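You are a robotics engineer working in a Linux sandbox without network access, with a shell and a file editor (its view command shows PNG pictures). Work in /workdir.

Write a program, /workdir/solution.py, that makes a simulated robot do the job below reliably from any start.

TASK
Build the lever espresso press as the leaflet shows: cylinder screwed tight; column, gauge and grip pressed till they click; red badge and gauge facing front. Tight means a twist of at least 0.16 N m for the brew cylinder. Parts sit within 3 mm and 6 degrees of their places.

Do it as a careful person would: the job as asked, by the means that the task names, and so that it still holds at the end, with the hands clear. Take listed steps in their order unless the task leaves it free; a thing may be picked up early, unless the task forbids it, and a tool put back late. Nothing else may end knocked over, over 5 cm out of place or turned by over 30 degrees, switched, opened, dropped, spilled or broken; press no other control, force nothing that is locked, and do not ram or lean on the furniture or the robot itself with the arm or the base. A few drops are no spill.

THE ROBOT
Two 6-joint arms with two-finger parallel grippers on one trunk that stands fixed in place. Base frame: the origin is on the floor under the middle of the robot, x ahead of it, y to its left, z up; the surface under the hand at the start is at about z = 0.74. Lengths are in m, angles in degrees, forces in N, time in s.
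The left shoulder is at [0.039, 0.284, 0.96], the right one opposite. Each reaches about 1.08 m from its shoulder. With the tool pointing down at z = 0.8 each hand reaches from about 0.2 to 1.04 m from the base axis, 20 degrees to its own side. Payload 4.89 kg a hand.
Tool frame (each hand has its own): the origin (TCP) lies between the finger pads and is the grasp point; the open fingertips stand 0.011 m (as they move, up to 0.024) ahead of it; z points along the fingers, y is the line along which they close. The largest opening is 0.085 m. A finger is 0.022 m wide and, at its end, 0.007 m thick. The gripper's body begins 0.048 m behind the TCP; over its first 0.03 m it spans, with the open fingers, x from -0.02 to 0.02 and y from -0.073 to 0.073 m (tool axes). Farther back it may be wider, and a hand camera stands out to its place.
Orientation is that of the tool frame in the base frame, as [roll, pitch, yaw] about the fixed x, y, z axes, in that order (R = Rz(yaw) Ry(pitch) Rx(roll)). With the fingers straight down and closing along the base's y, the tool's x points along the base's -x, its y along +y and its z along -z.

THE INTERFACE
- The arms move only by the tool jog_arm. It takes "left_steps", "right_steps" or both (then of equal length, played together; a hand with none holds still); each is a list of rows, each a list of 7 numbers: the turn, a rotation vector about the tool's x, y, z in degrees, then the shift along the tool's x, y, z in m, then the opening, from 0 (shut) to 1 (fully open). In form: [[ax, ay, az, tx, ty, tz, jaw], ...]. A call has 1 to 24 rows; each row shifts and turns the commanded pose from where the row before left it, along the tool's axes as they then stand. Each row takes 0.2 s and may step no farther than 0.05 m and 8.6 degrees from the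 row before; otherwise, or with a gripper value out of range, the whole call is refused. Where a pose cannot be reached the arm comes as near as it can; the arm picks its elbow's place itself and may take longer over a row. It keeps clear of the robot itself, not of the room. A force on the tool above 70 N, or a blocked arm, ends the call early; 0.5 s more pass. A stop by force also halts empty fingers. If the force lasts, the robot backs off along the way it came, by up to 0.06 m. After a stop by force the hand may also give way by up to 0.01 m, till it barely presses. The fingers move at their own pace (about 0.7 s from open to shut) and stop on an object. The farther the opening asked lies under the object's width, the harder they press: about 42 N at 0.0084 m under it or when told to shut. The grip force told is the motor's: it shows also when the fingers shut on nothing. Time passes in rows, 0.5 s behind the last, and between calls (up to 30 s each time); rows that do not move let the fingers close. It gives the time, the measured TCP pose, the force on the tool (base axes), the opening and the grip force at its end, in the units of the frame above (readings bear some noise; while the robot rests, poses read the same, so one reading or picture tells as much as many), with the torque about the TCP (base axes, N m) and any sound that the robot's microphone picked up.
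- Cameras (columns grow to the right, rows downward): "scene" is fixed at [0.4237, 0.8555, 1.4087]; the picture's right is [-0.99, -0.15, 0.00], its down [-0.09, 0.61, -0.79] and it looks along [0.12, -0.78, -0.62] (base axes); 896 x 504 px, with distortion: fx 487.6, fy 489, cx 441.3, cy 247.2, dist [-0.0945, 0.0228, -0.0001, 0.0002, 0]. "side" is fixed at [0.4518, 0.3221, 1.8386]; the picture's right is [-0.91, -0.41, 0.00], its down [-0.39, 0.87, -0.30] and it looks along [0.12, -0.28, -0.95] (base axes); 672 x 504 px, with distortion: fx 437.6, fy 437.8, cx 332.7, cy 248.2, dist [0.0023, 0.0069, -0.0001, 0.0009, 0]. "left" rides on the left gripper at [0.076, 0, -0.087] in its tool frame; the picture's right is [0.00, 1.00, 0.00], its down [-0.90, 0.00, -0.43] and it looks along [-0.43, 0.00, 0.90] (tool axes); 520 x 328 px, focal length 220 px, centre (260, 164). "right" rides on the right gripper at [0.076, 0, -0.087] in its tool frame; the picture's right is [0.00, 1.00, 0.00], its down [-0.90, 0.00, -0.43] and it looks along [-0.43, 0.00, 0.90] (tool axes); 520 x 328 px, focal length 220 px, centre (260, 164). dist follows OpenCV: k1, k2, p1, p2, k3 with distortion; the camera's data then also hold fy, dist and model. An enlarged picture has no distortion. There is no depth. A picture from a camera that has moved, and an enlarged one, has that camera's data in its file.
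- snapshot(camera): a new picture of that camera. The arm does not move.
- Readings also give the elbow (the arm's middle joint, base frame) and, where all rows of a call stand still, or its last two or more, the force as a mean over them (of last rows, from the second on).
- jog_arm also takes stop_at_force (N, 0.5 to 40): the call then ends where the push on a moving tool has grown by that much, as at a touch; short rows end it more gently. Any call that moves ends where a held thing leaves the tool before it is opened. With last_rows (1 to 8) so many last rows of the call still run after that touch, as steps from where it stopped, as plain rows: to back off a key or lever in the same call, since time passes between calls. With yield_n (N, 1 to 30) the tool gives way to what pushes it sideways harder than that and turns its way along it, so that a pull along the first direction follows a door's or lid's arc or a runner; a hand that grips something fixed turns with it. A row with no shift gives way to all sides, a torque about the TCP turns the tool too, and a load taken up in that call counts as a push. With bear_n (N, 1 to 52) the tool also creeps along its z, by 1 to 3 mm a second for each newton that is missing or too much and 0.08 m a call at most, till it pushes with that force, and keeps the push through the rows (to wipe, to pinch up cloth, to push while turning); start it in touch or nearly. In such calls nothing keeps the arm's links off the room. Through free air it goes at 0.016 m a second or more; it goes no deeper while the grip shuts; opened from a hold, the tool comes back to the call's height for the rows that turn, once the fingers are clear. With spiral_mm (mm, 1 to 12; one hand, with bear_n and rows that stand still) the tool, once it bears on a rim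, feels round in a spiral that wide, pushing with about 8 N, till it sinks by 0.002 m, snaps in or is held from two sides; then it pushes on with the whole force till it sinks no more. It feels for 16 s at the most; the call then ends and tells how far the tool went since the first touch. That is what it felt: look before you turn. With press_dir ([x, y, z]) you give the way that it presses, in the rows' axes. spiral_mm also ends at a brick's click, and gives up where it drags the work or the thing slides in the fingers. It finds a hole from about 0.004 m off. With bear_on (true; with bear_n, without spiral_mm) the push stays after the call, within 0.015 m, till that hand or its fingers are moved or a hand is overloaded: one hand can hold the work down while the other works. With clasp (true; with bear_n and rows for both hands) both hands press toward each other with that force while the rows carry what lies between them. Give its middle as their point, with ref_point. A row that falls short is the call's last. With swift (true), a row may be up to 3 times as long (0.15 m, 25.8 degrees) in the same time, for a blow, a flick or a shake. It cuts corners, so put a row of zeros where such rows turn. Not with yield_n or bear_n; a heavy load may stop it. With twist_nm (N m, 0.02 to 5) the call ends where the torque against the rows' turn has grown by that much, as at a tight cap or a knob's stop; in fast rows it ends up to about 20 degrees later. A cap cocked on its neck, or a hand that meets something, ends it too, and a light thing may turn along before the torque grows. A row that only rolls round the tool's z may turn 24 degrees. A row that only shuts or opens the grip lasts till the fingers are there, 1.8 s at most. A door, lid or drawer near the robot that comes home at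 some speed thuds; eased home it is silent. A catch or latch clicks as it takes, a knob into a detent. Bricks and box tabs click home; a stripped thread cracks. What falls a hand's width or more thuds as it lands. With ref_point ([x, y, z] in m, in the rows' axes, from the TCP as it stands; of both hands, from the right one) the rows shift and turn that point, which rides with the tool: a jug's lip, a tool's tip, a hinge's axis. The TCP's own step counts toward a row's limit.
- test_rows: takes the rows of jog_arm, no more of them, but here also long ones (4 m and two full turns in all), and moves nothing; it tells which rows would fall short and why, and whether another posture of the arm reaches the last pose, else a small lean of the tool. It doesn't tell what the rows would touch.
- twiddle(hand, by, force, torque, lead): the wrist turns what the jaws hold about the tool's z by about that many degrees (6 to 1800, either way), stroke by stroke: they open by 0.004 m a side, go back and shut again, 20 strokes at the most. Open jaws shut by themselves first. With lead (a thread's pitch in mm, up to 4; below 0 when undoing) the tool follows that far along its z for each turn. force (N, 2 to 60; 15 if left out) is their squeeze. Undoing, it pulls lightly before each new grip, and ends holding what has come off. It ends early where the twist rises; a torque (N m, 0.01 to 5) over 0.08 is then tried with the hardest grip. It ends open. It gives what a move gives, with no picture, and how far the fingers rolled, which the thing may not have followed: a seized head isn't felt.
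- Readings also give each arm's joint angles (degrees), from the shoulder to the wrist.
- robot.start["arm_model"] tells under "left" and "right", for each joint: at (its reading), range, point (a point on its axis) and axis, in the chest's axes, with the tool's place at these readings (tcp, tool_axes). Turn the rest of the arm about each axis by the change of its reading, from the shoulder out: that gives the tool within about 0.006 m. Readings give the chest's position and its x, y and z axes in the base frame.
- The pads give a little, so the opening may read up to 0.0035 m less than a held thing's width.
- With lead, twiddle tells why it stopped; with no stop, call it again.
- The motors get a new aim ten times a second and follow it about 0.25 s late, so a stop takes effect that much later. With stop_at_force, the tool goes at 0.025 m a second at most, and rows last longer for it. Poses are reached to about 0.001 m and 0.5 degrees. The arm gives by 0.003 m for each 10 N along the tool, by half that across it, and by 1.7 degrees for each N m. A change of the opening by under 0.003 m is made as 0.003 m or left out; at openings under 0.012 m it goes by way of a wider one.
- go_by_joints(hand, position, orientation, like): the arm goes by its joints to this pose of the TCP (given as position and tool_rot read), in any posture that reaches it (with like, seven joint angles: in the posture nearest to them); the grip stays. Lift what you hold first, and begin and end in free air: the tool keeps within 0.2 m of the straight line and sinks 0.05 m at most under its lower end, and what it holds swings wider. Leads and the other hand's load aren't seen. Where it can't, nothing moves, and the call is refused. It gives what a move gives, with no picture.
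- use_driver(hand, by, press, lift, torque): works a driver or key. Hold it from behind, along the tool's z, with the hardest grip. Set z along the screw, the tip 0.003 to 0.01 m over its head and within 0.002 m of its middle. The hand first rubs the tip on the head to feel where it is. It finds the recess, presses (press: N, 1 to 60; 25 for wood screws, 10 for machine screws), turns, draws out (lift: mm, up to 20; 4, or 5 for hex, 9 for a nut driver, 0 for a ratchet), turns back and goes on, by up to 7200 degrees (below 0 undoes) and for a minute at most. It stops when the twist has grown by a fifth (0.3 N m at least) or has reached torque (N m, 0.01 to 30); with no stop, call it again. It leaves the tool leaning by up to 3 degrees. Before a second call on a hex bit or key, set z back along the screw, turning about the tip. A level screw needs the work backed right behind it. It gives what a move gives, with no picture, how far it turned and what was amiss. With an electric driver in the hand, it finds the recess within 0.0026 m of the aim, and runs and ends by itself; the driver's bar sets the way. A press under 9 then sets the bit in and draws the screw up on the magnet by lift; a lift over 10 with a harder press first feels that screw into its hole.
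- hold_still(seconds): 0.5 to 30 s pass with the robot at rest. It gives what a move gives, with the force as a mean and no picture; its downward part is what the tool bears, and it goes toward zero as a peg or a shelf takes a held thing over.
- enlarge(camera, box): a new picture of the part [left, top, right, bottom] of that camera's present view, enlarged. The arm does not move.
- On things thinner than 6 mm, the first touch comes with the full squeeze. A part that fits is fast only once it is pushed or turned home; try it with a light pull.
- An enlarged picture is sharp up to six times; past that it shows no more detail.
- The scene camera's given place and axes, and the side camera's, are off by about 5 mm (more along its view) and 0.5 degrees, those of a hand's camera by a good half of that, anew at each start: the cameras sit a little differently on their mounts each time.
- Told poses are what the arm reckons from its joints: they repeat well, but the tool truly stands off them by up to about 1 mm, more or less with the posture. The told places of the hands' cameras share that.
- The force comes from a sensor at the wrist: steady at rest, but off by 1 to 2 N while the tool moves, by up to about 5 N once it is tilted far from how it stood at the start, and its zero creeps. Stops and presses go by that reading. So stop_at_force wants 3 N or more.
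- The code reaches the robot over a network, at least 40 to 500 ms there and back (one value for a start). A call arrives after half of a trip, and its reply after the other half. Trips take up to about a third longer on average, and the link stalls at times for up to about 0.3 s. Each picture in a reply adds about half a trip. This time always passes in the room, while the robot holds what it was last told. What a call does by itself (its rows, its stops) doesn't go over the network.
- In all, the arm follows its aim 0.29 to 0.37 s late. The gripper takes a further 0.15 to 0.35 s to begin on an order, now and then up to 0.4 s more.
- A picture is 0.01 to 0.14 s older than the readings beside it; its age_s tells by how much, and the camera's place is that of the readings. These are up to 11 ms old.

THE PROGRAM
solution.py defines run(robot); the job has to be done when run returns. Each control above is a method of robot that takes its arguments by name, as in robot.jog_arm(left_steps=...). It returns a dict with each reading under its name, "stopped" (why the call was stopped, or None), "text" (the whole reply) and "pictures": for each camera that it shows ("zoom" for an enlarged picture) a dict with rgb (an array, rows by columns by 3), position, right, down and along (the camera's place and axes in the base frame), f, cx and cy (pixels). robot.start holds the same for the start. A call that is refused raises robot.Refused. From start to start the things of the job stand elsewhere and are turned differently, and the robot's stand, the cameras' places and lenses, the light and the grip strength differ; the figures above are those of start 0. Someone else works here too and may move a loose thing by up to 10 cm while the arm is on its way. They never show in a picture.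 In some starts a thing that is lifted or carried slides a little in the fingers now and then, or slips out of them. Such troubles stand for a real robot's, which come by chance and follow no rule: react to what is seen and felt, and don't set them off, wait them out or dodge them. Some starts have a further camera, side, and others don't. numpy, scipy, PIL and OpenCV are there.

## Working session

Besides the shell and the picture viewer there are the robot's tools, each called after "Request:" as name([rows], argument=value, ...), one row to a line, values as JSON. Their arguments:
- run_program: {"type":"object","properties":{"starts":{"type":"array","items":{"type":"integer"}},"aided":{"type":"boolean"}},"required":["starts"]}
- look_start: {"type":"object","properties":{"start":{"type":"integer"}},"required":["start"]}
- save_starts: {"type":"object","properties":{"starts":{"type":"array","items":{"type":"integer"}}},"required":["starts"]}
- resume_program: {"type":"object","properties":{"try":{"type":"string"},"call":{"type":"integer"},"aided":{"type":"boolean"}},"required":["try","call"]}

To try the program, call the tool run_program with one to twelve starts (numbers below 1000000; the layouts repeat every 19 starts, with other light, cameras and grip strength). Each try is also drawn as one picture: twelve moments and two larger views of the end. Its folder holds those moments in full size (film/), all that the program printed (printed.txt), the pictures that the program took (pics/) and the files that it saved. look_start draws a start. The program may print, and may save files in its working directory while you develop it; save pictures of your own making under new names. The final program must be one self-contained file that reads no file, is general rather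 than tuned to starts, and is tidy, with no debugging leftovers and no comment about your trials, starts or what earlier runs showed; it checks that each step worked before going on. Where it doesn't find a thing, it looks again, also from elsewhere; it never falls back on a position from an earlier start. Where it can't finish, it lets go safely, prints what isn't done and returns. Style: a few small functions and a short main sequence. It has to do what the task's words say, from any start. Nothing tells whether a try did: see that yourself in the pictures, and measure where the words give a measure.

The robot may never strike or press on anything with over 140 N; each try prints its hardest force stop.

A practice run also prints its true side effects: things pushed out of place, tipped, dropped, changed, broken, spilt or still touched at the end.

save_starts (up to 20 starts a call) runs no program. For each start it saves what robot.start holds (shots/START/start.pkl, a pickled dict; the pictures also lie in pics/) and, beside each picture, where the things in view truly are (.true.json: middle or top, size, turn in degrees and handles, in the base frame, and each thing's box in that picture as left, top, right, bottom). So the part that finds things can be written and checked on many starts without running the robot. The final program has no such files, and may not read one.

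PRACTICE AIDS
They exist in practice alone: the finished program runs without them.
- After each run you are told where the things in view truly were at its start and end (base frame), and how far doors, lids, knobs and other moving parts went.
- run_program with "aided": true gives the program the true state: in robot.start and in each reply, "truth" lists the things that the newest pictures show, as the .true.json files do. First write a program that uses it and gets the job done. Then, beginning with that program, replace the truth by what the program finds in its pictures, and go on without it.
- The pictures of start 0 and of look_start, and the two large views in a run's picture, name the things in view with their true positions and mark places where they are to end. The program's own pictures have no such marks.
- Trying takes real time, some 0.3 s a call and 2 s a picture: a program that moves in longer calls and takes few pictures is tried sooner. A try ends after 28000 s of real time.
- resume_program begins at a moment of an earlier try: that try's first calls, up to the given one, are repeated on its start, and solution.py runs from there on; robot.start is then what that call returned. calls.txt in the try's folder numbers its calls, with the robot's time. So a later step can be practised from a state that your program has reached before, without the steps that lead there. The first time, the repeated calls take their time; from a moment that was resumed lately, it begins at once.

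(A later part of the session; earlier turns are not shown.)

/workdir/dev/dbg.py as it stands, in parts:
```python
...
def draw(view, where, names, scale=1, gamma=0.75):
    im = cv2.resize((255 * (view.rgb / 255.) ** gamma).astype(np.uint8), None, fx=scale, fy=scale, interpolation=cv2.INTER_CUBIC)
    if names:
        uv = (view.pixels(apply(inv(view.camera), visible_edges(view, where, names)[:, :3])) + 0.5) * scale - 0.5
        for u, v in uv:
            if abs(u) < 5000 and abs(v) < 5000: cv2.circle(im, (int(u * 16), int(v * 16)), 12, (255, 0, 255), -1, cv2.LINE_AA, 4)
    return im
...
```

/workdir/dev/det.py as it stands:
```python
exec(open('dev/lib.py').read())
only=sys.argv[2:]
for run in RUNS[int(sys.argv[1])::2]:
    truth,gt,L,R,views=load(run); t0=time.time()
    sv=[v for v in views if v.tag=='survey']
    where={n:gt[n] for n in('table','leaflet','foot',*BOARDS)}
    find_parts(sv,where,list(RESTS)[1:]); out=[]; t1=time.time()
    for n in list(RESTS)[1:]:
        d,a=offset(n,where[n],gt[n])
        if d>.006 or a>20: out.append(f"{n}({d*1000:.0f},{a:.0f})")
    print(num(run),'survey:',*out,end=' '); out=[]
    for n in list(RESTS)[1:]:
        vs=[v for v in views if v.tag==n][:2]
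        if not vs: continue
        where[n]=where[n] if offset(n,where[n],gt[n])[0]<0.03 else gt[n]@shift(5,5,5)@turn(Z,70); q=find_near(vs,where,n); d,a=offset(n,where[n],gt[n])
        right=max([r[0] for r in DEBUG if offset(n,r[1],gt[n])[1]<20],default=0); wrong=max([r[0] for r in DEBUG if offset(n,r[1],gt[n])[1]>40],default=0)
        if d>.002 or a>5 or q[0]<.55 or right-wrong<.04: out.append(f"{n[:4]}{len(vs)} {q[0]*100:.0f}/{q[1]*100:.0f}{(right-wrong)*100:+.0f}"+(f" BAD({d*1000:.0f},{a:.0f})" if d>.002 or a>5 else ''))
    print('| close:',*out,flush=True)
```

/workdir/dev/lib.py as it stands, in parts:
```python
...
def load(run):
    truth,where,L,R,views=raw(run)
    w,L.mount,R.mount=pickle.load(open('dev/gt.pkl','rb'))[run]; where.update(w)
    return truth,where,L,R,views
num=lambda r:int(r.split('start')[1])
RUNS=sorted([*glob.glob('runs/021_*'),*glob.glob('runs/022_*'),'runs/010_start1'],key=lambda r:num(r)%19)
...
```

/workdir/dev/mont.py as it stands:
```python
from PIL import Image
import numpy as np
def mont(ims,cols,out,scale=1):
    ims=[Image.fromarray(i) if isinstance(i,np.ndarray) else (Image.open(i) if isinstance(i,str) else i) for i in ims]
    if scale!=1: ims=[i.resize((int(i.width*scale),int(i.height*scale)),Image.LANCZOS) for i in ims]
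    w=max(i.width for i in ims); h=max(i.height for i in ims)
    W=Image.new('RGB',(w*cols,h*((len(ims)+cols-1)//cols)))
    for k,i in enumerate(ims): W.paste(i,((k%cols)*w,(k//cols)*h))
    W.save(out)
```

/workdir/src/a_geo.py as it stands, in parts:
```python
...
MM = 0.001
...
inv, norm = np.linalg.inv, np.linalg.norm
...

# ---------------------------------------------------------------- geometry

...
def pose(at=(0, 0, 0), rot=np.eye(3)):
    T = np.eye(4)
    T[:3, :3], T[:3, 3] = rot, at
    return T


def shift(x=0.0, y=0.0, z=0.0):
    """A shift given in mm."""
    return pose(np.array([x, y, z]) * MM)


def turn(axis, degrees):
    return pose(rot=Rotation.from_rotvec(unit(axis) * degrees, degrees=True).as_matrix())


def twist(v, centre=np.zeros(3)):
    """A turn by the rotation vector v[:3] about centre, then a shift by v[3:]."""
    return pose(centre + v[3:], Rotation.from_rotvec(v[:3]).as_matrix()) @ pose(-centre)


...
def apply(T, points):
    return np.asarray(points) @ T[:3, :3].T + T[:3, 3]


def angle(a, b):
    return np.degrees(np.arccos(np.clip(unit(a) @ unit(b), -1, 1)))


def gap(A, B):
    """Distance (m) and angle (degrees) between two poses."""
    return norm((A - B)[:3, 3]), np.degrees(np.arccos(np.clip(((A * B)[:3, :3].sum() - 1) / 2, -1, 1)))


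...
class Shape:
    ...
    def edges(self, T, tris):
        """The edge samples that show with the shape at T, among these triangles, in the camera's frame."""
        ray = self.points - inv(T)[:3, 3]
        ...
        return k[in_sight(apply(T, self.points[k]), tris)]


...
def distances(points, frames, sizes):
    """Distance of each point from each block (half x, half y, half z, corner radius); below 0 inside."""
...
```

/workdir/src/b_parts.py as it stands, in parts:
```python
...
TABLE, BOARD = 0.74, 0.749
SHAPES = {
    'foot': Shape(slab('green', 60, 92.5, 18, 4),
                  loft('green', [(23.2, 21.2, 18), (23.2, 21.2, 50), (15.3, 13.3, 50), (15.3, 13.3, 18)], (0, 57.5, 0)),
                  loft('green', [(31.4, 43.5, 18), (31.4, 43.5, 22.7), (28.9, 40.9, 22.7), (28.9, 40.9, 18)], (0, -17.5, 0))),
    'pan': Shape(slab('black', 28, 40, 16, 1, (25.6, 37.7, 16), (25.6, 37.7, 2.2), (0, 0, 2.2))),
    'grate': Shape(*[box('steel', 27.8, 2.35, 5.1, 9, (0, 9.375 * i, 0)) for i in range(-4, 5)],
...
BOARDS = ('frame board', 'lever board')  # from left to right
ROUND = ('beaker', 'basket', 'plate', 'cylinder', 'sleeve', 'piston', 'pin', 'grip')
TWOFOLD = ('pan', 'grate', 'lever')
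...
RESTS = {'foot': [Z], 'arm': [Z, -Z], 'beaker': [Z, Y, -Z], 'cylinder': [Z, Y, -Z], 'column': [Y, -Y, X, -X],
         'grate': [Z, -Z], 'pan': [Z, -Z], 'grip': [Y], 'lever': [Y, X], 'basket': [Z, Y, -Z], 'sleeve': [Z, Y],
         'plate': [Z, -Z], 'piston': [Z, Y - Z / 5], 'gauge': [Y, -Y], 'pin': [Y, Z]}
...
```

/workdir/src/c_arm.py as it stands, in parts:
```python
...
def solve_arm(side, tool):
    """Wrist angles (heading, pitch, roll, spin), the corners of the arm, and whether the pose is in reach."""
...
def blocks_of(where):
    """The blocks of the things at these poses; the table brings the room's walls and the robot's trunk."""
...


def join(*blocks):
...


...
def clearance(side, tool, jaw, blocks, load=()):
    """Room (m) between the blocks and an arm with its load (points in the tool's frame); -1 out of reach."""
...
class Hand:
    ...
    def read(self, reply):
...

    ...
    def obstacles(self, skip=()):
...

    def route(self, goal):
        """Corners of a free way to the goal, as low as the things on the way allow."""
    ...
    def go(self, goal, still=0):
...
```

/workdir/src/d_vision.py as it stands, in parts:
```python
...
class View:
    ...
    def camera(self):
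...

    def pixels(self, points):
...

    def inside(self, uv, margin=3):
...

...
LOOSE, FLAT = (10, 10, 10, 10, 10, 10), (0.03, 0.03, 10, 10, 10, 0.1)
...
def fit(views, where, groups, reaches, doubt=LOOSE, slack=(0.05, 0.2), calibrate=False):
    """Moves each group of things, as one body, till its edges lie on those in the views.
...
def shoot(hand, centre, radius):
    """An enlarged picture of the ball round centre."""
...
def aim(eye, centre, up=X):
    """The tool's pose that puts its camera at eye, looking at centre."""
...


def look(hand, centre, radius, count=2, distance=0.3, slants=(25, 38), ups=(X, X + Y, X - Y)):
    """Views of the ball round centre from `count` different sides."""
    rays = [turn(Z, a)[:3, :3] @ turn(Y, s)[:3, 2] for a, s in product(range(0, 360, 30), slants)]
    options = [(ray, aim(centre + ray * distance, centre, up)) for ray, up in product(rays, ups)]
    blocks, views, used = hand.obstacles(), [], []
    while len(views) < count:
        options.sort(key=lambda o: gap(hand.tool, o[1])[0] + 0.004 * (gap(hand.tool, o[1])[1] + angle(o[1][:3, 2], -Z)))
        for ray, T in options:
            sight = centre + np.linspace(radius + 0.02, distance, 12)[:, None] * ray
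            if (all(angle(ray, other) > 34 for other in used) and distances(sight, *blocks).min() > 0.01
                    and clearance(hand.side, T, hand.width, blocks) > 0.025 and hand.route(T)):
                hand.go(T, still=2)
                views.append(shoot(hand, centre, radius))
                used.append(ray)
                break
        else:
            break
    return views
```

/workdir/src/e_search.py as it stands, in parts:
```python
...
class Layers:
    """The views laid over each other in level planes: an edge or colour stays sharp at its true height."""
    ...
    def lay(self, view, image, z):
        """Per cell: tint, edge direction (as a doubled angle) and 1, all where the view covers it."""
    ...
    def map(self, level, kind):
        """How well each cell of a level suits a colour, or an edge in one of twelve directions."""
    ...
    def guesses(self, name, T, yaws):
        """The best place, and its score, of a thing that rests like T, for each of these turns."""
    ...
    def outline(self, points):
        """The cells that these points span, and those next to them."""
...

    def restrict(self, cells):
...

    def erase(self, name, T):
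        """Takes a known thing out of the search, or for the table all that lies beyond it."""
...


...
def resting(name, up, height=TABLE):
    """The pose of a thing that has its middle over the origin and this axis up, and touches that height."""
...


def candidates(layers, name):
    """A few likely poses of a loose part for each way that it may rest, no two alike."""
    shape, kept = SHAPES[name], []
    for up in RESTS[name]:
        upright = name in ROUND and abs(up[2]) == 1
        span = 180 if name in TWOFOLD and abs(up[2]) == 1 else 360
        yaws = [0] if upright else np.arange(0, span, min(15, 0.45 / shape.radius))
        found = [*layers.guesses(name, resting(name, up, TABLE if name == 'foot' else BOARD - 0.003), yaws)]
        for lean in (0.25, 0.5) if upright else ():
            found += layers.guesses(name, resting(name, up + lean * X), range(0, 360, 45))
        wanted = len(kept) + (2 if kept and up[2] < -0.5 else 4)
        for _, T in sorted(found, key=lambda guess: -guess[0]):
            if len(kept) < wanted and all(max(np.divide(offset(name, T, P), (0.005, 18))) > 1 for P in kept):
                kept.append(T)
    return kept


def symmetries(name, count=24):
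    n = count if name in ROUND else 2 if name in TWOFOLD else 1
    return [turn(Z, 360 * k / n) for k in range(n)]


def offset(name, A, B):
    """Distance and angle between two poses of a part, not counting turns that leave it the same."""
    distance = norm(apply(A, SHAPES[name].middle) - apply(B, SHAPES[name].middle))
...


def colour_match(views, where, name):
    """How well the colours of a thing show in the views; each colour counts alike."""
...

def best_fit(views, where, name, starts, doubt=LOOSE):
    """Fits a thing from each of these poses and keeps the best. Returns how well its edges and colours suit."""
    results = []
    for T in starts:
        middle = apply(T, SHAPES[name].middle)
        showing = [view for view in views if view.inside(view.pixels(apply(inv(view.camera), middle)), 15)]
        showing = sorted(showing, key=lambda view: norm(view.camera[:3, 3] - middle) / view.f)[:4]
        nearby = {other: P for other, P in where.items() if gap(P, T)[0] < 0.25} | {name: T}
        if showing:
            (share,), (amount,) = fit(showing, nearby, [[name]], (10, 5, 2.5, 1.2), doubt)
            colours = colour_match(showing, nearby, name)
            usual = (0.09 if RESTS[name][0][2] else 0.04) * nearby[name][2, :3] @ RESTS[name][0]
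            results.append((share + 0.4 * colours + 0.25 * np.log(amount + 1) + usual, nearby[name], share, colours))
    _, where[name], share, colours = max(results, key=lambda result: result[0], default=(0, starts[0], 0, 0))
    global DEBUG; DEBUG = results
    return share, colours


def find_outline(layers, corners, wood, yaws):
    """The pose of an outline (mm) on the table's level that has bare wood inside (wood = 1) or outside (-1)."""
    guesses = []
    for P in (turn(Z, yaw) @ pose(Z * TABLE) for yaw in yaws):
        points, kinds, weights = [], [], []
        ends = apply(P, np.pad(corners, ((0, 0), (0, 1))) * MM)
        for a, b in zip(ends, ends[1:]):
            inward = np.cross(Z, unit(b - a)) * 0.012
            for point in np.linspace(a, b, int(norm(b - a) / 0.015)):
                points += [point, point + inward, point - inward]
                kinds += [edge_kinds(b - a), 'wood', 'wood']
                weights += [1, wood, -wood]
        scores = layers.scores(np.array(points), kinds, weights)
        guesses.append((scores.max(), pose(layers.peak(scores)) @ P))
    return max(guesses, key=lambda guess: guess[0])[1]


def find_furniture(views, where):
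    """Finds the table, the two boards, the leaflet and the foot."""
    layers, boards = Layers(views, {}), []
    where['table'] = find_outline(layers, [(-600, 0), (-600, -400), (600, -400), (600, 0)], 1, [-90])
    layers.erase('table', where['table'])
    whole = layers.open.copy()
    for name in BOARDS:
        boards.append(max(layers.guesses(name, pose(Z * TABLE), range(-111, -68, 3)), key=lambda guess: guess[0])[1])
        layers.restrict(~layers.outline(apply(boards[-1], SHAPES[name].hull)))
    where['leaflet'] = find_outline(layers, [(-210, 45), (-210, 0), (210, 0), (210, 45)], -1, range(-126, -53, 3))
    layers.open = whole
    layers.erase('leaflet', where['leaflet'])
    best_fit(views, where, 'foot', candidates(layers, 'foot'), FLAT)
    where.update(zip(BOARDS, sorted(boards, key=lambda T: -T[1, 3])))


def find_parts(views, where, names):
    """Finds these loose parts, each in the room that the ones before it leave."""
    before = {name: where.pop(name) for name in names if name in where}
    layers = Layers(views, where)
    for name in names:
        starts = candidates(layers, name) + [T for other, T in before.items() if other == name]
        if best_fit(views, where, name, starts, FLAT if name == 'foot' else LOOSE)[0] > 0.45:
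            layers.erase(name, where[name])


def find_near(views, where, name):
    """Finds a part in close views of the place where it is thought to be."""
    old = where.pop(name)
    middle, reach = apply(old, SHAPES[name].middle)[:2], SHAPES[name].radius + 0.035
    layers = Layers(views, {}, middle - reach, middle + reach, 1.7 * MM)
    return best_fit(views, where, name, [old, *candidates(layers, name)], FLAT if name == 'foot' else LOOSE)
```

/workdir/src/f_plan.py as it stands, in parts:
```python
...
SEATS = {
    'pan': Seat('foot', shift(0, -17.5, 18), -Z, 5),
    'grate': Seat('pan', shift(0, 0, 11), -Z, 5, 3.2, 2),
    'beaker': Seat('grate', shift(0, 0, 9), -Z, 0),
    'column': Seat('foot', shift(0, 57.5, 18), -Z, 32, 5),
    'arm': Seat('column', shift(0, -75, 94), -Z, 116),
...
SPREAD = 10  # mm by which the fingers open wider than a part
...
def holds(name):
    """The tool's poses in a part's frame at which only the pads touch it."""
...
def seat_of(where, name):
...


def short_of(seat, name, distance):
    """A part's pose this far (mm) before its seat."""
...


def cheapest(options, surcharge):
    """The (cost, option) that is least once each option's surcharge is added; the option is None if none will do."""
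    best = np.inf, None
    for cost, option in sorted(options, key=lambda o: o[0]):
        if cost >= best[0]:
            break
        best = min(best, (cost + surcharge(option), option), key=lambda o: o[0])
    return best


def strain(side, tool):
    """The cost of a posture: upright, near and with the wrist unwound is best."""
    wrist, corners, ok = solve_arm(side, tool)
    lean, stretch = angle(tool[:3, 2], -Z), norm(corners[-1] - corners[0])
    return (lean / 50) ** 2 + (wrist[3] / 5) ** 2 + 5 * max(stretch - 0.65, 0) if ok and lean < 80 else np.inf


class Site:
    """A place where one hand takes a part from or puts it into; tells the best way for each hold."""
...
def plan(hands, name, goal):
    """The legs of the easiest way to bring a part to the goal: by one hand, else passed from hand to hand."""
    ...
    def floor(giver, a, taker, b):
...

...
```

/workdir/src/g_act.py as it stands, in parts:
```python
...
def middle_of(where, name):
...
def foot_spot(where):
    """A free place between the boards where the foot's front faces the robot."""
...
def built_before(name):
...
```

View /workdir/t.jpg

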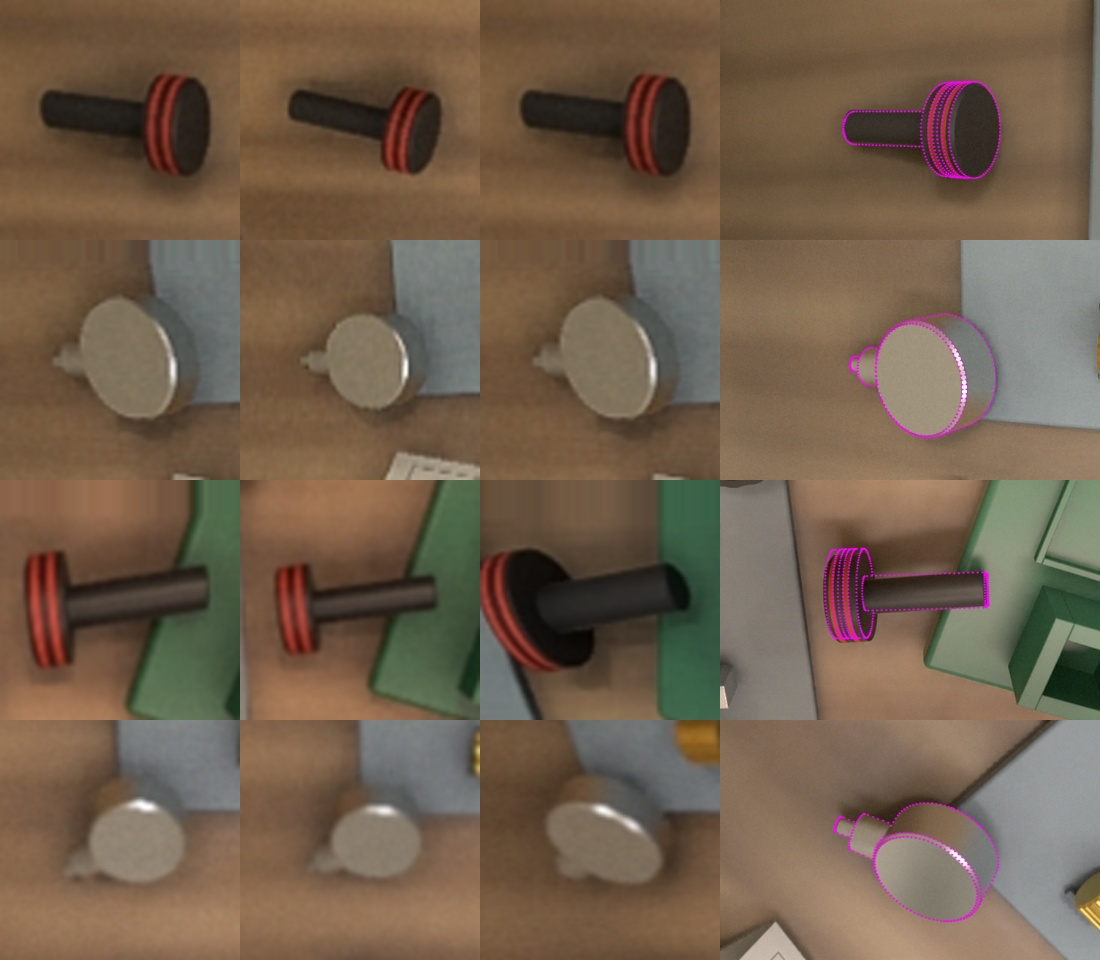

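```bash
cd /workdir && cat > dev/t.py <<'E'
exec(open('dev/lib.py').read())
ims=[]
for k,n in((13,'piston'),(27,'gauge'),(21,'piston'),(19,'gauge')):
    run=[r for r in RUNS if num(r)==k][0]
    truth,gt,L,R,views=load(run); sv=[v for v in views if v.tag=='survey']
    where={m:T for m,T in gt.items() if m!=n}; lay=Layers(sv,where); m=middle_of(gt,n)
    T=pose((-m[0],-m[1],0))@gt[n]
    print(k,n,'true attitude',[(round(float(s),2),round(offset(n,P,gt[n])[0]*1000)) for s,P in lay.guesses(n,T,[0])],end=' ')
    for h in(TABLE,.746):
        g=sorted([(round(float(s),2),round(offset(n,P,gt[n])[0]*1000)) for s,P in lay.guesses(n,resting(n,RESTS[n][n=='piston'],h),range(0,360,15))]); print(g[-2:],[x for x in g if x[1]<15][-1:],end=' ')
    print()
    i,j=((m[:2]-lay.low)/lay.cell).astype(int)
    ims.append(np.hstack([cv2.resize(np.dstack([np.clip(128+128*e[i-20:i+20,j-20:j+20,0],0,255),np.clip(128+128*e[i-20:i+20,j-20:j+20,1],0,255),255*lay.map(l,'black' if n=='piston' else 'steel')[i-20:i+20,j-20:j+20]]).astype(np.uint8),(200,200),interpolation=0) for l,e in enumerate(lay.edges[:6])]))
cv2.imwrite('t.jpg',np.vstack(ims)[...,::-1])
E
python3 dev/t.py
```

```text
13 piston true attitude [(0.55, 2)] [(0.51, 1048), (0.53, 830)] [(0.32, 13)] [(0.49, 1048), (0.55, 833)] [] 
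27 gauge true attitude [(0.61, 2)] [(0.68, 353), (0.68, 361)] [] [(0.68, 347), (0.68, 355)] [] 
21 piston true attitude [(0.52, 3)] [(0.52, 16), (0.56, 8)] [(0.56, 8)] [(0.52, 3), (0.55, 1)] [(0.55, 1)] 
19 gauge true attitude [(0.63, 1)] [(0.69, 299), (0.72, 312)] [] [(0.65, 16), (0.66, 6)] [(0.66, 6)] 
```

```bash
cd /workdir && python3 - <<'E'
p='src/e_search.py'; s=open(p).read()
old=s[s.index('def candidates'):s.index('def symmetries')]
new='''def candidates(layers, name):
    """A few likely poses of a loose part for each way that it may rest, no two alike."""
    shape, kept = SHAPES[name], []
    for up in RESTS[name]:
        upright = name in ROUND and abs(up[2]) == 1
        span = 180 if name in TWOFOLD and abs(up[2]) == 1 else 360
        yaws = [0] if upright else np.arange(0, span, min(12, 0.3 / shape.radius))
        found = [*layers.guesses(name, resting(name, up, TABLE if name == 'foot' else BOARD - 0.003), yaws)]
        for lean in (0.25, 0.5) if upright else ():
            found += layers.guesses(name, resting(name, up + lean * X), range(0, 360, 45))
        wanted = len(kept) + (2 if kept else 4)
        for _, T in sorted(found, key=lambda guess: -guess[0]):
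            if len(kept) < wanted and all(max(np.divide(offset(name, T, P), (0.005, 18))) > 1 for P in kept):
                kept.append(T)
    return kept


def look_alikes(name, T):
    """The poses in which a part has nearly the same outline."""
    point, axis, step = {'gauge': (Z * 38 * MM, Y, 20), 'column': (0 * Z, Z, 90)}.get(name, (SHAPES[name].middle, X, 180))
    return [T @ twist(np.r_[np.radians(a) * axis, 0, 0, 0], point) for a in range(0, 360, step)]


'''
s=s.replace(old,new)
old=s[s.index('def best_fit'):s.index('def find_outline')]
new='''def best_fit(views, where, name, starts):
    """Fits a thing from each of these poses and keeps the best. Returns how well its edges and colours suit."""
    results = []
    for T in starts:
        middle = apply(T, SHAPES[name].middle)
        showing = [view for view in views if view.inside(view.pixels(apply(inv(view.camera), middle)), 15)]
        showing = sorted(showing, key=lambda view: norm(view.camera[:3, 3] - middle) / view.f)[:4]
        nearby = {other: P for other, P in where.items() if gap(P, T)[0] < 0.25} | {name: T}
        if showing:
            (share,), (amount,) = fit(showing, nearby, [[name]], (10, 5, 2.5, 1.2), FLAT if name == 'foot' else LOOSE)
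            colours = colour_match(showing, nearby, name)
            usual = (0.09 if RESTS[name][0][2] else 0.04) * nearby[name][2, :3] @ RESTS[name][0]
            results.append((share + 0.4 * colours + 0.5 * np.log(amount + 1) + usual, nearby[name], share, colours))
    _, where[name], share, colours = max(results, key=lambda result: result[0], default=(0, starts[0], 0, 0))
    global DEBUG; DEBUG = results
    return share, colours


def identify(views, where, name, starts):
    """The best fit from these poses, tried again in the ways that look alike."""
    best_fit(views, where, name, starts)
    return best_fit(views, where, name, look_alikes(name, where[name])[:1 if name == 'foot' else None])


'''
s=s.replace(old,new)
s=s.replace("best_fit(views, where, 'foot', candidates(layers, 'foot'), FLAT)","best_fit(views, where, 'foot', candidates(layers, 'foot'))")
old=s[s.index('def find_parts'):]
new='''def find_parts(views, where, names):
    """Finds these loose parts, each in the room that the ones before it leave."""
    before = {name: [where.pop(name)] for name in names if name in where}
    layers = Layers(views, where)
    for name in names:
        whole, best = layers.open, before.get(name, [])
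        for _ in range(4):
            starts = candidates(layers, name)
            share, best = identify(views, where, name, best + starts)[0], [where[name]]
            if share > 0.6:
                break
            for T in starts:
                layers.erase(name, T)
        layers.open = whole
        layers.restrict(~layers.outline(apply(where[name], SHAPES[name].hull)) | (share < 0.45))


def find_near(views, where, name):
    """Finds a part in close views of the place where it is thought to be."""
    old = where.pop(name)
    middle, reach = apply(old, SHAPES[name].middle)[:2], SHAPES[name].radius + 0.035
    layers = Layers(views, {}, middle - reach, middle + reach, 1.7 * MM)
    return identify(views, where, name, [old, *candidates(layers, name)])
'''
s=s.replace(old,new)
open(p,'w').write(s)
p='src/d_vision.py'; s=open(p).read()
old=s[s.index('def look('):]
new='''def look(hand, centre, radius, count=2, distance=0.3, slants=(25, 38, 12), ups=(X, X + Y, X - Y, Y, -Y)):
    """Views of the ball round centre from `count` different sides, as far as the hand gets there."""
    rays = [turn(Z, a)[:3, :3] @ turn(Y, s)[:3, 2] for a, s in product(range(0, 360, 30), slants)]
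    options = [(ray, scale, aim(centre + ray * distance * scale, centre, up))
               for ray, scale, up in product(rays, (1, 0.8, 1.25), ups)]
    blocks, views, used = hand.obstacles(), [], []

    def cost(ray, scale, T):
        way, degrees = gap(hand.tool, T)
        alike = sum(max(38 - angle(ray, other), 0) ** 2 for other in used) + max(20 - angle(ray, Z), 0) ** 2
        return way + 0.004 * (degrees + angle(T[:3, 2], -Z)) + 2 * abs(scale - 1) + 0.004 * alike

    def hindrance(option):
        ray, _, T = option
        sight = centre + np.linspace(radius + 0.02, 0.8 * distance, 12)[:, None] * ray
        free = (distances(sight, *blocks).min() > 0.005 and clearance(hand.side, T, hand.width, blocks) > 0.02
                and hand.route(T))
        return 0 if free else np.inf
    while len(views) < count and (best := cheapest([(cost(*option), option) for option in options], hindrance)[1]):
        hand.go(best[2], still=2)
        views.append(shoot(hand, centre, radius))
        used.append(best[0])
    return views
'''
s=s.replace(old,new); open(p,'w').write(s)
p='src/f_plan.py'; s=open(p).read()
ch=s[s.index('def cheapest'):s.index('def strain')]
open(p,'w').write(s.replace(ch,''))
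p='src/a_geo.py'; s=open(p).read()
s=s.replace('# ---------------------------------------------------------------- geometry',ch+'# ---------------------------------------------------------------- geometry'); open(p,'w').write(s)
E
cat > dev/plan.py <<'E'
exec(open('dev/lib.py').read())
only=[int(a) for a in sys.argv[2:]]
for run in RUNS[int(sys.argv[1])::2] if not only else [r for r in RUNS if num(r) in only]:
    truth,where,L,R,views=load(run); out=[]
    for name in ['foot',*SEATS]:
        t0=time.time()
        goal=short_of(seat_of(where,name),name,SEATS[name].drop) if name!='foot' else foot_spot(where)
        if name=='foot': out.append(f'foot{goal[:2,3]}')
        try: p=plan((L,R),name,goal)
        except Trouble: p=None
        if not p or len(p)>1 and name!='gauge' or angle(p[0].start[:3,2],-Z)>20 and name!='arm' or time.time()-t0>4: out.append(f"{name[:4]}:"+(''.join(f"{l.hand.name[0]}({angle(l.start[:3,2],-Z):.0f},{angle(l.end[:3,2],-Z):.0f})" for l in p) if p else 'NONE')+(f"[{time.time()-t0:.0f}s]" if time.time()-t0>4 else ''))
        where[name]=seat_of(where,name) if name!='foot' else goal
    print(num(run),*out,flush=True)
E
export OMP_NUM_THREADS=1 OPENBLAS_NUM_THREADS=1; (python3 dev/plan.py 0 > q0.txt 2>&1 &  python3 dev/plan.py 1 > q1.txt 2>&1; wait) ; cat q0.txt q1.txt; (python3 dev/det.py 0 >p0.txt 2>&1 &) ; (python3 dev/det.py 1 >p1.txt 2>&1 &)
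```

```text
19 foot[0.57 0.04] beak:l(30,60) colu:l(47,45) bask:l(26,0) gaug:NONE
21 foot[0.6  0.02] grat:NONE beak:l(44,45) colu:l(17,38)r(52,15) pist:r(26,51)l(54,0)
23 foot[0.57 0.04] colu:NONE
25 foot[ 0.62 -0.08] colu:l(50,54)r(36,45)
27 foot[ 0.55 -0.06] colu:l(2,39)r(51,0)[4s] gaug:NONE
29 foot[0.55 0.04] beak:l(45,45) colu:NONE
12 foot[0.54 0.04] colu:l(67,30) bask:l(23,0) gaug:NONE
14 foot[0.55 0.03] colu:l(3,39)r(51,15)[7s]
16 foot[0.54 0.02] colu:NONE gaug:NONE
18 foot[0.62 0.04] beak:l(44,45) colu:l(19,55)r(65,15) gaug:NONE
1 foot[0.62 0.03] colu:l(30,28)r(47,15)
22 foot[0.55 0.03] colu:NONE plat:NONE
24 foot[ 0.57 -0.01] beak:r(46,45) colu:l(66,30) gaug:NONE
26 foot[ 0.54 -0.01] grat:NONE colu:l(56,30) pist:r(2,51)l(54,0)
28 foot[0.42 0.  ] beak:l(44,45) colu:l(18,39)r(51,0) pist:r(1,51)l(54,0)
11 foot[0.64 0.02] beak:l(44,45) colu:l(17,38)r(52,15)[5s] plat:r(30,0)
13 foot[0.54 0.03] colu:NONE pist:r(27,51)l(54,0) gaug:NONE
15 foot[0.54 0.03] colu:l(7,39)r(51,15) bask:NONE gaug:NONE
17 foot[ 0.55 -0.01] beak:l(43,45) colu:l(50,45)
```

```bash
cd /workdir && cat > dev/why.py <<'E'
exec(open('dev/lib.py').read())
def staged(k,name):
    run=[r for r in RUNS if num(r)==k][0]
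    truth,where,L,R,views=load(run)
    for n in built_before(name): where[n]=seat_of(where,n) if n!='foot' else foot_spot(where)
    return truth,where,L,R,views
def blocker(hand,name,tool,w):
    q,c,ok=solve_arm(hand.side,tool)
    if not ok: return 'reach'
    out=[]
    for n,T in hand.where.items():
        if n==name: continue
        b=blocks_of({n:T}); 
        r=min(clearance(hand.side,tool,w,b),*[clearance(hand.side,tool@shift(z=-back),min(w+SPREAD,85),blocks_of({n:shift(z=-5)@T if n in('table',*BOARDS) else T})) for back in(0,15,40)])
        if r<.0003: out.append(f'{n}{r*1000:.1f}')
    return ','.join(out)
if __name__=='__main__':
  for a in sys.argv[1:]:
    k,name=a.split(':'); truth,where,L,R,views=staged(int(k),name)
    print(a,middle_of(where,name),'up',where[name][2,:3],'zaxis',where[name][:3,2])
    for hand in (L,R):
        S=Site(hand,name,where[name]); ok=[]; bad=[]
        for i,h in enumerate(holds(name)):
            c,T=S.best(i)
            d=f"{'XY'[int(abs(h.pose[1,1])>.8)]}{'+-'[int(h.pose[:2,1].sum()<0)]}{apply(h.pose,Z*.02)[2]*1000:.0f}/{np.degrees(np.arctan2(h.pose[:2,2].sum(),-h.pose[2,2])):.0f}"
            if T is not None: ok.append(f'{d}:{c:.1f}')
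            elif S.floor[i]<1.6: T=min(S.options[i],key=lambda o:o[0])[1]; bad.append(f'{d}:{blocker(hand,name,T,h.width)}')
        print(' ',hand.name,'OK',*ok[:12],'| BAD',*bad[:6])
E
export OMP_NUM_THREADS=1 OPENBLAS_NUM_THREADS=1; python3 dev/why.py 19:gauge 27:gauge 12:gauge 16:gauge 18:gauge 24:gauge 13:gauge 15:gauge 21:grate 26:grate 22:plate 15:basket | cut -c1-330
```

```text
19:gauge [ 0.81 -0.37  0.75] up [0.37 0.89 0.26] zaxis [-0.5   0.82  0.26]
  left OK | BAD
  right OK | BAD X+38/-90:table-0.4,leaflet-40.9 X-38/-90:table-0.4,leaflet-40.9 X+37/-75:leaflet-9.3 X-37/-75:leaflet-4.3 X+37/-60:table-0.8 X-37/-60:table-0.8
27:gauge [ 0.74 -0.49  0.75] up [-0.    0.95  0.33] zaxis [-0.04  0.94  0.33]
  left OK | BAD
  right OK | BAD X+39/-120:table-118.3 X-39/-120:table-118.3 X+39/-105:table-88.6,leaflet-3.1 X-39/-105:table-88.6,leaflet-3.1 X+38/-90:table-29.4,leaflet-7.0 X-38/-90:table-29.4,leaflet-7.0
12:gauge [ 0.5  -0.34  0.76] up [0. 1. 0.] zaxis [0.43 0.9  0.  ]
  left OK | BAD X+39/-105:table-1000.0,leaflet-1000.0,foot-1000.0,frame board-1000.0,lever board-1000.0,pan-1000.0,grate-1000.0,beaker-1000.0,column-1000.0,arm-1000.0,basket-1000.0,plate-1000.0,cylinder-1000.0,sleeve-1000.0,piston-1000.0,lever-1000.0,pin-1000.0,grip-1000.0 X-39/-105:table-1000.0,leaflet-1000.0,foot-1000.0,frame 
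  right OK | BAD X-40/-150:table-70.7,lever board-3.4 X+40/-135:table-40.4,lever board-2.9 X-40/-135:table-40.4,lever board-2.9 X+39/-120:table-10.3,lever board-1.6 X-39/-120:table-10.3,lever board-1.6 X+39/-105:lever board-4.1
16:gauge [ 0.53 -0.37  0.76] up [ 0.02  1.   -0.  ] zaxis [ 1.    0.05 -0.  ]
  left OK | BAD X+39/-120:lever board-4.4 X-39/-120:lever board-4.5 X+39/-105:lever board-4.6 X-39/-105:lever board-4.6
  right OK | BAD X+40/-135:table-1000.0,leaflet-1000.0,foot-1000.0,frame board-1000.0,lever board-1000.0,pan-1000.0,grate-1000.0,beaker-1000.0,column-1000.0,arm-1000.0,basket-1000.0,plate-1000.0,cylinder-1000.0,sleeve-1000.0,piston-1000.0,lever-1000.0,pin-1000.0,grip-1000.0 X-40/-135:table-1000.0,leaflet-1000.0,foot-1000.0,frame
18:gauge [ 0.7  -0.33  0.76] up [0.01 1.   0.  ] zaxis [-0.97  0.26  0.  ]
  left OK | BAD X-37/-60:lever board-1.8
  right OK | BAD X-40/-135:lever board-3.3 X-39/-120:lever board-2.5 X+39/-105:lever board-2.8 X-39/-105:lever board-2.8 X+38/-90:lever board-1.9 X-38/-90:lever board-1.9
24:gauge [ 0.68 -0.33  0.76] up [-0.02  1.   -0.01] zaxis [-0.03 -1.   -0.01]
  left OK | BAD X+39/-120:lever board-5.0,column-58.8
  right OK | BAD X+40/-135:lever board-4.1 X-40/-135:lever board-4.5 X+39/-120:lever board-5.0 X-39/-120:lever board-4.9 X+39/-105:lever board-2.5 X-39/-105:lever board-4.2
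13:gauge [ 0.76 -0.37  0.75] up [0.27 0.96 0.11] zaxis [-0.28  0.95  0.11]
  left OK | BAD
  right OK | BAD X+39/-120:table-85.5,leaflet-45.1,lever board0.2 X-39/-120:table-85.5,leaflet-45.1,lever board-0.3 X+39/-105:table-24.6,leaflet-38.9 X-39/-105:table-24.6,leaflet-38.9 X+38/-90:table0.1,leaflet-14.3 X-38/-90:table0.1,leaflet-14.3
15:gauge [ 0.58 -0.28  0.76] up [0. 1. 0.] zaxis [ 0.72 -0.7   0.  ]
  left OK | BAD X+40/-150:table-9.2,foot-30.5,lever board-12.6,pan-39.1,grate-42.6,beaker-33.7,arm-25.4,basket-17.6,plate-15.8,cylinder-21.6,sleeve-19.5,piston-10.5 X+40/-135:lever board-4.0,beaker-13.3,arm-46.3,basket-31.9,plate-31.3,cylinder-36.4,sleeve-37.1,piston-26.8 X+39/-120:lever board-4.7,arm-7.0,cylinder-13.5,sleeve-14
  right OK | BAD X+40/-150:table-14.9,lever board-4.5 X+40/-135:lever board-4.0 X-40/-135:lever board-4.4 X+39/-120:lever board-4.7 X-39/-120:lever board-4.7 X+39/-105:lever board-4.9
21:grate [0.77 0.42 0.75] up [0.2  0.01 0.98] zaxis [0.01 0.2  0.98]
  left OK | BAD X+4/0:frame board-11.0 X-4/0:frame board-11.0 X+5/0:frame board-10.1 X-5/0:frame board-10.1 X+4/0:frame board-11.0 X-4/0:frame board-0.7
  right OK | BAD
26:grate [0.4  0.26 0.75] up [-0.    0.01  1.  ] zaxis [-0. -0.  1.]
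  left OK | BAD X+4/0:beaker-4.2 X-4/0:beaker-4.2 X+5/0:beaker-3.9 X-5/0:beaker-3.9 X+4/0:beaker-2.5 X-4/0:beaker-3.9
  right OK | BAD X+4/0:beaker-4.2 X-4/0:beaker-4.2 X+5/0:beaker-3.9 X-5/0:beaker-3.9 X+4/0:beaker-2.5 X-4/0:beaker-3.9
22:plate [ 0.64 -0.38  0.75] up [ 0.4  -0.25  0.88] zaxis [ 0.02 -0.47  0.88]
  left OK | BAD
  right OK | BAD X+6/0:table-80.4 X-6/0:table-80.4 X+7/0:table-81.0 X-7/0:table-81.0
15:basket [ 0.65 -0.37  0.76] up [0.22 0.2  0.96] zaxis [ 0.02 -0.29  0.96]
  left OK | BAD
  right OK X+25/15:0.1 X-25/15:0.1 | BAD X+25/0:table-28.5 X-25/0:table-28.5
```

```bash
cd /workdir && export OMP_NUM_THREADS=1 OPENBLAS_NUM_THREADS=1; python3 dev/why.py 23:column 29:column 16:column 22:column 13:column | sed 's/[a-z ]*-1000.0,//g' | cut -c1-300; cat p0.txt p1.txt; cat > dev/t.py <<'E'
exec(open('dev/lib.py').read())
ims=[]
for k in(28,12):
    run=[r for r in RUNS if num(r)==k][0]
    truth,gt,L,R,views=load(run); sv=[v for v in views if v.tag=='survey']; print(truth['leaflet'])
    for v in (sv[11],sv[4]):
        im=draw(v,gt,[])
        for lean,col in((0.5,(255,0,0)),(0.7,(0,0,255))):
            P=apply(gt['leaflet'],np.array([(-.21,0,0),(.21,0,0),(.21,.265*lean,.265),(-.21,.265*lean,.265)]))
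            cv2.polylines(im,[v.pixels(apply(inv(v.camera),P)).astype(np.int32)],True,col)
        ims.append(im)
cv2.imwrite('t.jpg',np.vstack([np.hstack(ims[:2]),np.hstack(ims[2:])])[...,::-1])
E
python3 dev/t.py
```

```text
23:column [0.74 0.36 0.77] up [ 0.01  1.   -0.04] zaxis [ 0.48  0.88 -0.04]
  left OK | BAD X+116/-105:frame board-6.3 X-116/-105:frame board-7.2 X+115/-90:frame board-7.0 X-115/-90:frame board-7.0 X+114/-75:frame board-7.3 X-114/-75:frame board-7.3
  right OK | BAD
29:column [0.55 0.41 0.77] up [ 0.    1.   -0.07] zaxis [ 0.9   0.43 -0.07]
  left OK | BAD X+116/-105:frame board-4.3 X-116/-105:frame board-4.3 X+115/-90:frame board-5.3 X-115/-90:frame board-5.3 X+114/-75:frame board-5.7 X+112/-60:frame board-6.3
  right OK | BAD
16:column [0.64 0.39 0.77] up [-0.01  1.   -0.04] zaxis [-0.22 -0.97 -0.04]
  left OK | BAD X+116/-105:frame board-3.1 X-116/-105:frame board-3.1 X+115/-90:frame board-3.0 X-115/-90:frame board-3.0 X+114/-75:frame board-2.8 X-114/-75:frame board-2.8
  right OK | BAD X-112/-60:frame board-2.4 X-168/-45:frame board-0.5,beaker-19.6,arm-5.9
22:column [0.67 0.33 0.77] up [ 0.    1.   -0.07] zaxis [ 0.99 -0.08 -0.07]
  left OK | BAD X+116/-105:frame board-5.1 X-116/-105:frame board-5.1 X+115/-90:frame board-5.1 X+114/-75:frame board-3.3 X+112/-60:frame board-1.5
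  right OK | BAD
13:column [0.68 0.42 0.77] up [-0.    1.   -0.05] zaxis [ 0.99  0.11 -0.05]
  left OK | BAD X+116/-105:frame board-10.9 X+115/-90:frame board-10.3 X+114/-75:frame board-10.3 X+112/-60:frame board-9.9
  right OK | BAD
1 survey: | close: grip1 79/59-3 BAD(3,169) pin1 67/69+91 BAD(11,8)
{'name': 'press leaflet', 'centre': [0.725, -0.209, 0.873], 'size': [0.42, 0.193, 0.265], 'yaw': -75.0, 'tilt': 0, 'foot_top_z': [0.74, 1.005]}
{'name': 'press leaflet', 'centre': [0.859, -0.136, 0.873], 'size': [0.42, 0.193, 0.265], 'yaw': -75.0, 'tilt': 0, 'foot_top_z': [0.74, 1.005]}
```

View /workdir/t.jpg

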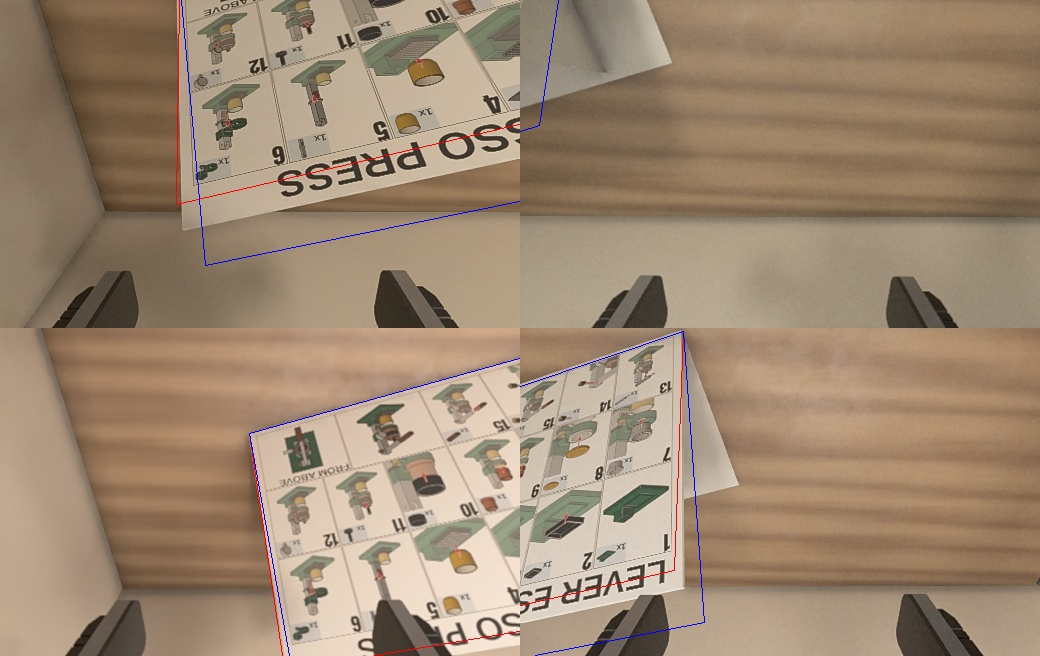

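```bash
cd /workdir && sleep 240; cat p0.txt p1.txt; ps aux | grep det.py | head -3; python3 -c "
import cv2,numpy as np,pickle
sc=pickle.load(open('runs/020_start1/scenes.pkl','rb'))
im=sc[-1]['views'][1]['rgb']; print(im.shape)
cv2.imwrite('t.jpg',cv2.resize(im[60:240,0:200],None,fx=4,fy=4,interpolation=cv2.INTER_CUBIC)[...,::-1])"; grep -h "column" runs/01[34]_start1/printed.txt | cut -c1-160 | head -20
```

```text
19 survey: | close:
21 survey: | close: grip1 83/66+14 BAD(3,5)
23 survey: | close:
25 survey: grip(3,175) gauge(8,52) | close:
27 survey: gauge(273,149) | close:
1 survey: | close: grip1 79/59-3 BAD(3,169) pin1 67/69+91 BAD(11,8)
22 survey: piston(6,14) pin(7,14) | close:
24 survey: piston(6,13) gauge(14,99) | close:
26 survey: grate(12,180) grip(2,179) | close: pist1 53/47+110 BAD(5,3) pin1 53/73+96
28 survey: piston(30,88) | close:
11 survey: piston(8,12) | close:
agent     5062  0.0  0.0   4320  2640 ?        S    01:45   0:00 grep det.py
(328, 520, 3)
[215] column: inspect 0.82 0.64 moved [ 0.06 -0.03 -0.08] [ 0.   -0.01 -0.79] vs truth [-0.4 -0.1 -0.4] tilt 87
[215] column: plan left(30,28) right(47,15)
[219] column: pre-grasp 0.82 moved [0.01 0.11 0.12] [-0.21 -0.02 -0.57] vs truth [-0.4 -0.2 -0.3] tilt 87
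[224] column: width 30.0 of 30 force [ 1.1 -1.3 -0.9]
[232] column: pre-grasp 0.74 moved [ 0.04 -1.   -0.48] [-0.6  -0.18  0.31] vs truth [-0.4 -0.3 -0.2] tilt 31
[237] column: width 30.0 of 30 force [-0.4  0.1  1.1]
[249] column: line up [0.82 0.8 ] moved [-0.06  1.31  0.53] [ 0.08 -0.05 -0.18] vs truth [0.8 0.6 0.9] tilt 0
[256] column: line up [0.82 0.81] moved [ 0.09 -0.27 -0.02] [ 0.1   0.07 -0.06] vs truth [0.4 0.4 0.3] tilt 1
[262] column: insert left 1.9 force [-0.2  0.1 -2.1] stopped in row 9 (right hand): force
[271] column: bear 15 z 993.0 force [-0.2 -0.5 14.9] 
[272] column: bear 28 z 991.9 force [-3.4 -2.1 28.6] heard: snap
[273] column: bear 40 z 991.9 force [-4.3 -2.7 39.7] 
[274] column: bear 50 z 991.8 force [-5.7 -3.6 51.1] 
[278] column: check [0.64 0.78] moved [ 0.   -0.03  0.8 ] [ 0.19  0.21 -0.7 ] vs truth [ 0.1 -0.4  0.8] tilt 0
```

View /workdir/runs/020_start1/v0699_pin_pre-grasp.jpg

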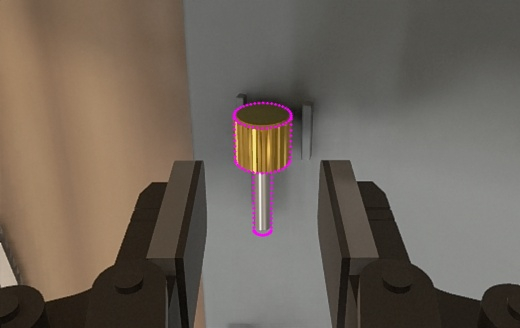

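```bash
cd /workdir && cat dev/ba.py | cut -c1-260; cat p0.txt p1.txt | tail -12; cat > dev/t.py <<'E'
exec(open('dev/lib.py').read())
ims=[]
for k in(12,22,15):
    run=[r for r in RUNS if num(r)==k][0]
    truth,gt,L,R,views=load(run)
    for n in('pin','grip','lever'):
        print(k,n,(inv(gt['lever board'])@gt[n])[:3,3]*1000,(inv(gt['lever board'])@gt[n])[:3,2])
        ims.append(draw([v for v in views if v.tag==n][1],gt,[])[:,40:480])
cv2.imwrite('t.jpg',np.vstack([np.hstack(ims[k:k+3]) for k in(0,3,6)])[...,::-1])
E
python3 dev/t.py
```

```text
# dims refinement: ba(name, source with named params, params, scenes)
exec(open('dev/lib.py').read())
import copy
def ba(name,src,P,free,scenes,reaches=(2,1.5,1,1,.7,.7),sig=1.5):
    build=lambda P: eval(src,globals(),dict(P)) if 'for' not in src else eval(src,{**globals(),**P})
    P=dict(P); P0=dict(P); items=[]
    for views,where in scenes:
        for v in views: v.hand=copy.copy(v.hand)
        items.append((views,dict(where)))
    for reach in reaches:
        S=SHAPES[name]=build(P); D=[]
        for k in free:
            for h in(1e-3,-1e-3):
                S2=build({**P,k:P[k]+h})
                if len(S2.points)==len(S.points): break
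            D.append((S2.points-S.points)/h)
        D=np.array(D); n=len(free); HH=np.eye(n)/sig**2; bb=np.array([P[k]-P0[k] for k in free])/sig**2; shares=[]
        for views,where in items:
            sh=fit(views,where,[[name]],(reach*1.5,reach),(2,2,2,2,2,2),(0.1,0.5),True)[0][0]; shares.append(sh)
            if sh<.3: continue
            T=where[name]; m=n+6+6*len(views); H=np.zeros((m,m)); b=np.zeros(m)
            H[np.arange(n,m),np.arange(n,m)]=np.r_[[.05]*3,[.005]*3,np.tile([.002]*3+[.0005]*3,len(views))]**-2.
            for i,v in enumerate(views):
                C=v.camera; k=S.edges(inv(C)@T,v.triangles(where))
                if not len(k): continue
                pts=apply(T,S.points[k]); loc=apply(inv(C),pts)
                planes,st,w,tr=match_edges(v,loc,S.tangents[k]@(inv(C)@T)[:3,:3].T,S.weights[k],reach*MM)
                miss=(planes*loc).sum(1); N=planes@C[:3,:3].T
                J=np.hstack([np.einsum('pkj,kj->kp',D[:,k],N@T[:3,:3]),np.cross(pts-T[:3,3],N),N,np.cross(planes,loc),-planes])
                ix=np.r_[np.arange(n+6),n+6+6*i+np.arange(6)]; w=w*tr/(2*np.maximum(.4*MM,loc[:,2]/v.f))**2
                H[np.ix_(ix,ix)]+=J.T@(J*w[:,None]); b[ix]+=J.T@(w*miss)
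            K=H[:n,n:]@inv(H[n:,n:]); HH+=H[:n,:n]-K@H[n:,:n]; bb+=b[:n]-K@b[n:]
        step=-np.linalg.solve(HH,bb)*1.3
        for k,x in zip(free,step): P[k]+=x
    SHAPES[name]=build(P)
    print(name,'share %.2f'%np.mean(shares),len(items),' '.join(f'{k}={P[k]:.2f}({e:.2f})' for k,e in zip(free,np.sqrt(np.diag(inv(HH))))),flush=True)
    return P,items
def old_scenes(name):
    out=[]
    for run in RUNS:
        truth,where,L,R,views=load(run); vs=[v for v in views if v.tag==name]
        if vs: out.append((vs[:4],where))
    return out
def new_scenes(name,runs,kinds=('line','check','pre-','insp')):
    out=[]
    for run in runs:
        for sc in pickle.load(open(f'runs/{run}/scenes.pkl','rb')):
            if name in sc['names'] and sc['msg'].startswith(kinds) and (sc['tag']==name or sc['tag'] in SEATS and SEATS[sc['tag']].on==name): out.append((scene_views(sc),sc['where']))
    return out
def show(items,name,picks,scale=1.5):
    mont([draw(items[i][0][j],items[i][1],[name],scale,.6) for i,j in picks],2,'tmp.png')
14 survey: | close:
16 survey: grate(11,4) gauge(12,86) | close: pin1 69/70+104 BAD(2,1)
18 survey: column(6,101) | close: pan1 58/80+7 BAD(5,4)
1 survey: | close: grip1 79/59-3 BAD(3,169) pin1 67/69+91 BAD(11,8)
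22 survey: piston(6,14) pin(7,14) | close:
24 survey: piston(6,13) gauge(14,99) | close:
26 survey: grate(12,180) grip(2,179) | close: pist1 53/47+110 BAD(5,3) pin1 53/73+96
28 survey: piston(30,88) | close:
11 survey: piston(8,12) | close:
13 survey: piston(159,97) | close:
15 survey: gauge(13,91) | close: pan2 68/72+45 BAD(1,5)
17 survey: column(6,63) | close:
12 pin [ 79.5  111.11  17.92] [-1.    0.   -0.02]
12 grip [-103.12  111.73   21.51] [ 1. -0. -0.]
12 lever [-94.42  58.89  18.45] [ 1. -0.  0.]
22 pin [ 79.24 111.67  17.69] [-1.  0.  0.]
22 grip [-103.59  111.47   21.87] [1. 0. 0.]
22 lever [-95.18  58.43  17.7 ] [1. 0. 0.]
15 pin [ 80.24 110.74  16.98] [-1.   -0.    0.02]
15 grip [-102.2   111.23   22.31] [ 1. -0. -0.]
15 lever [-94.61  57.79  18.72] [ 1. -0. -0.]
```

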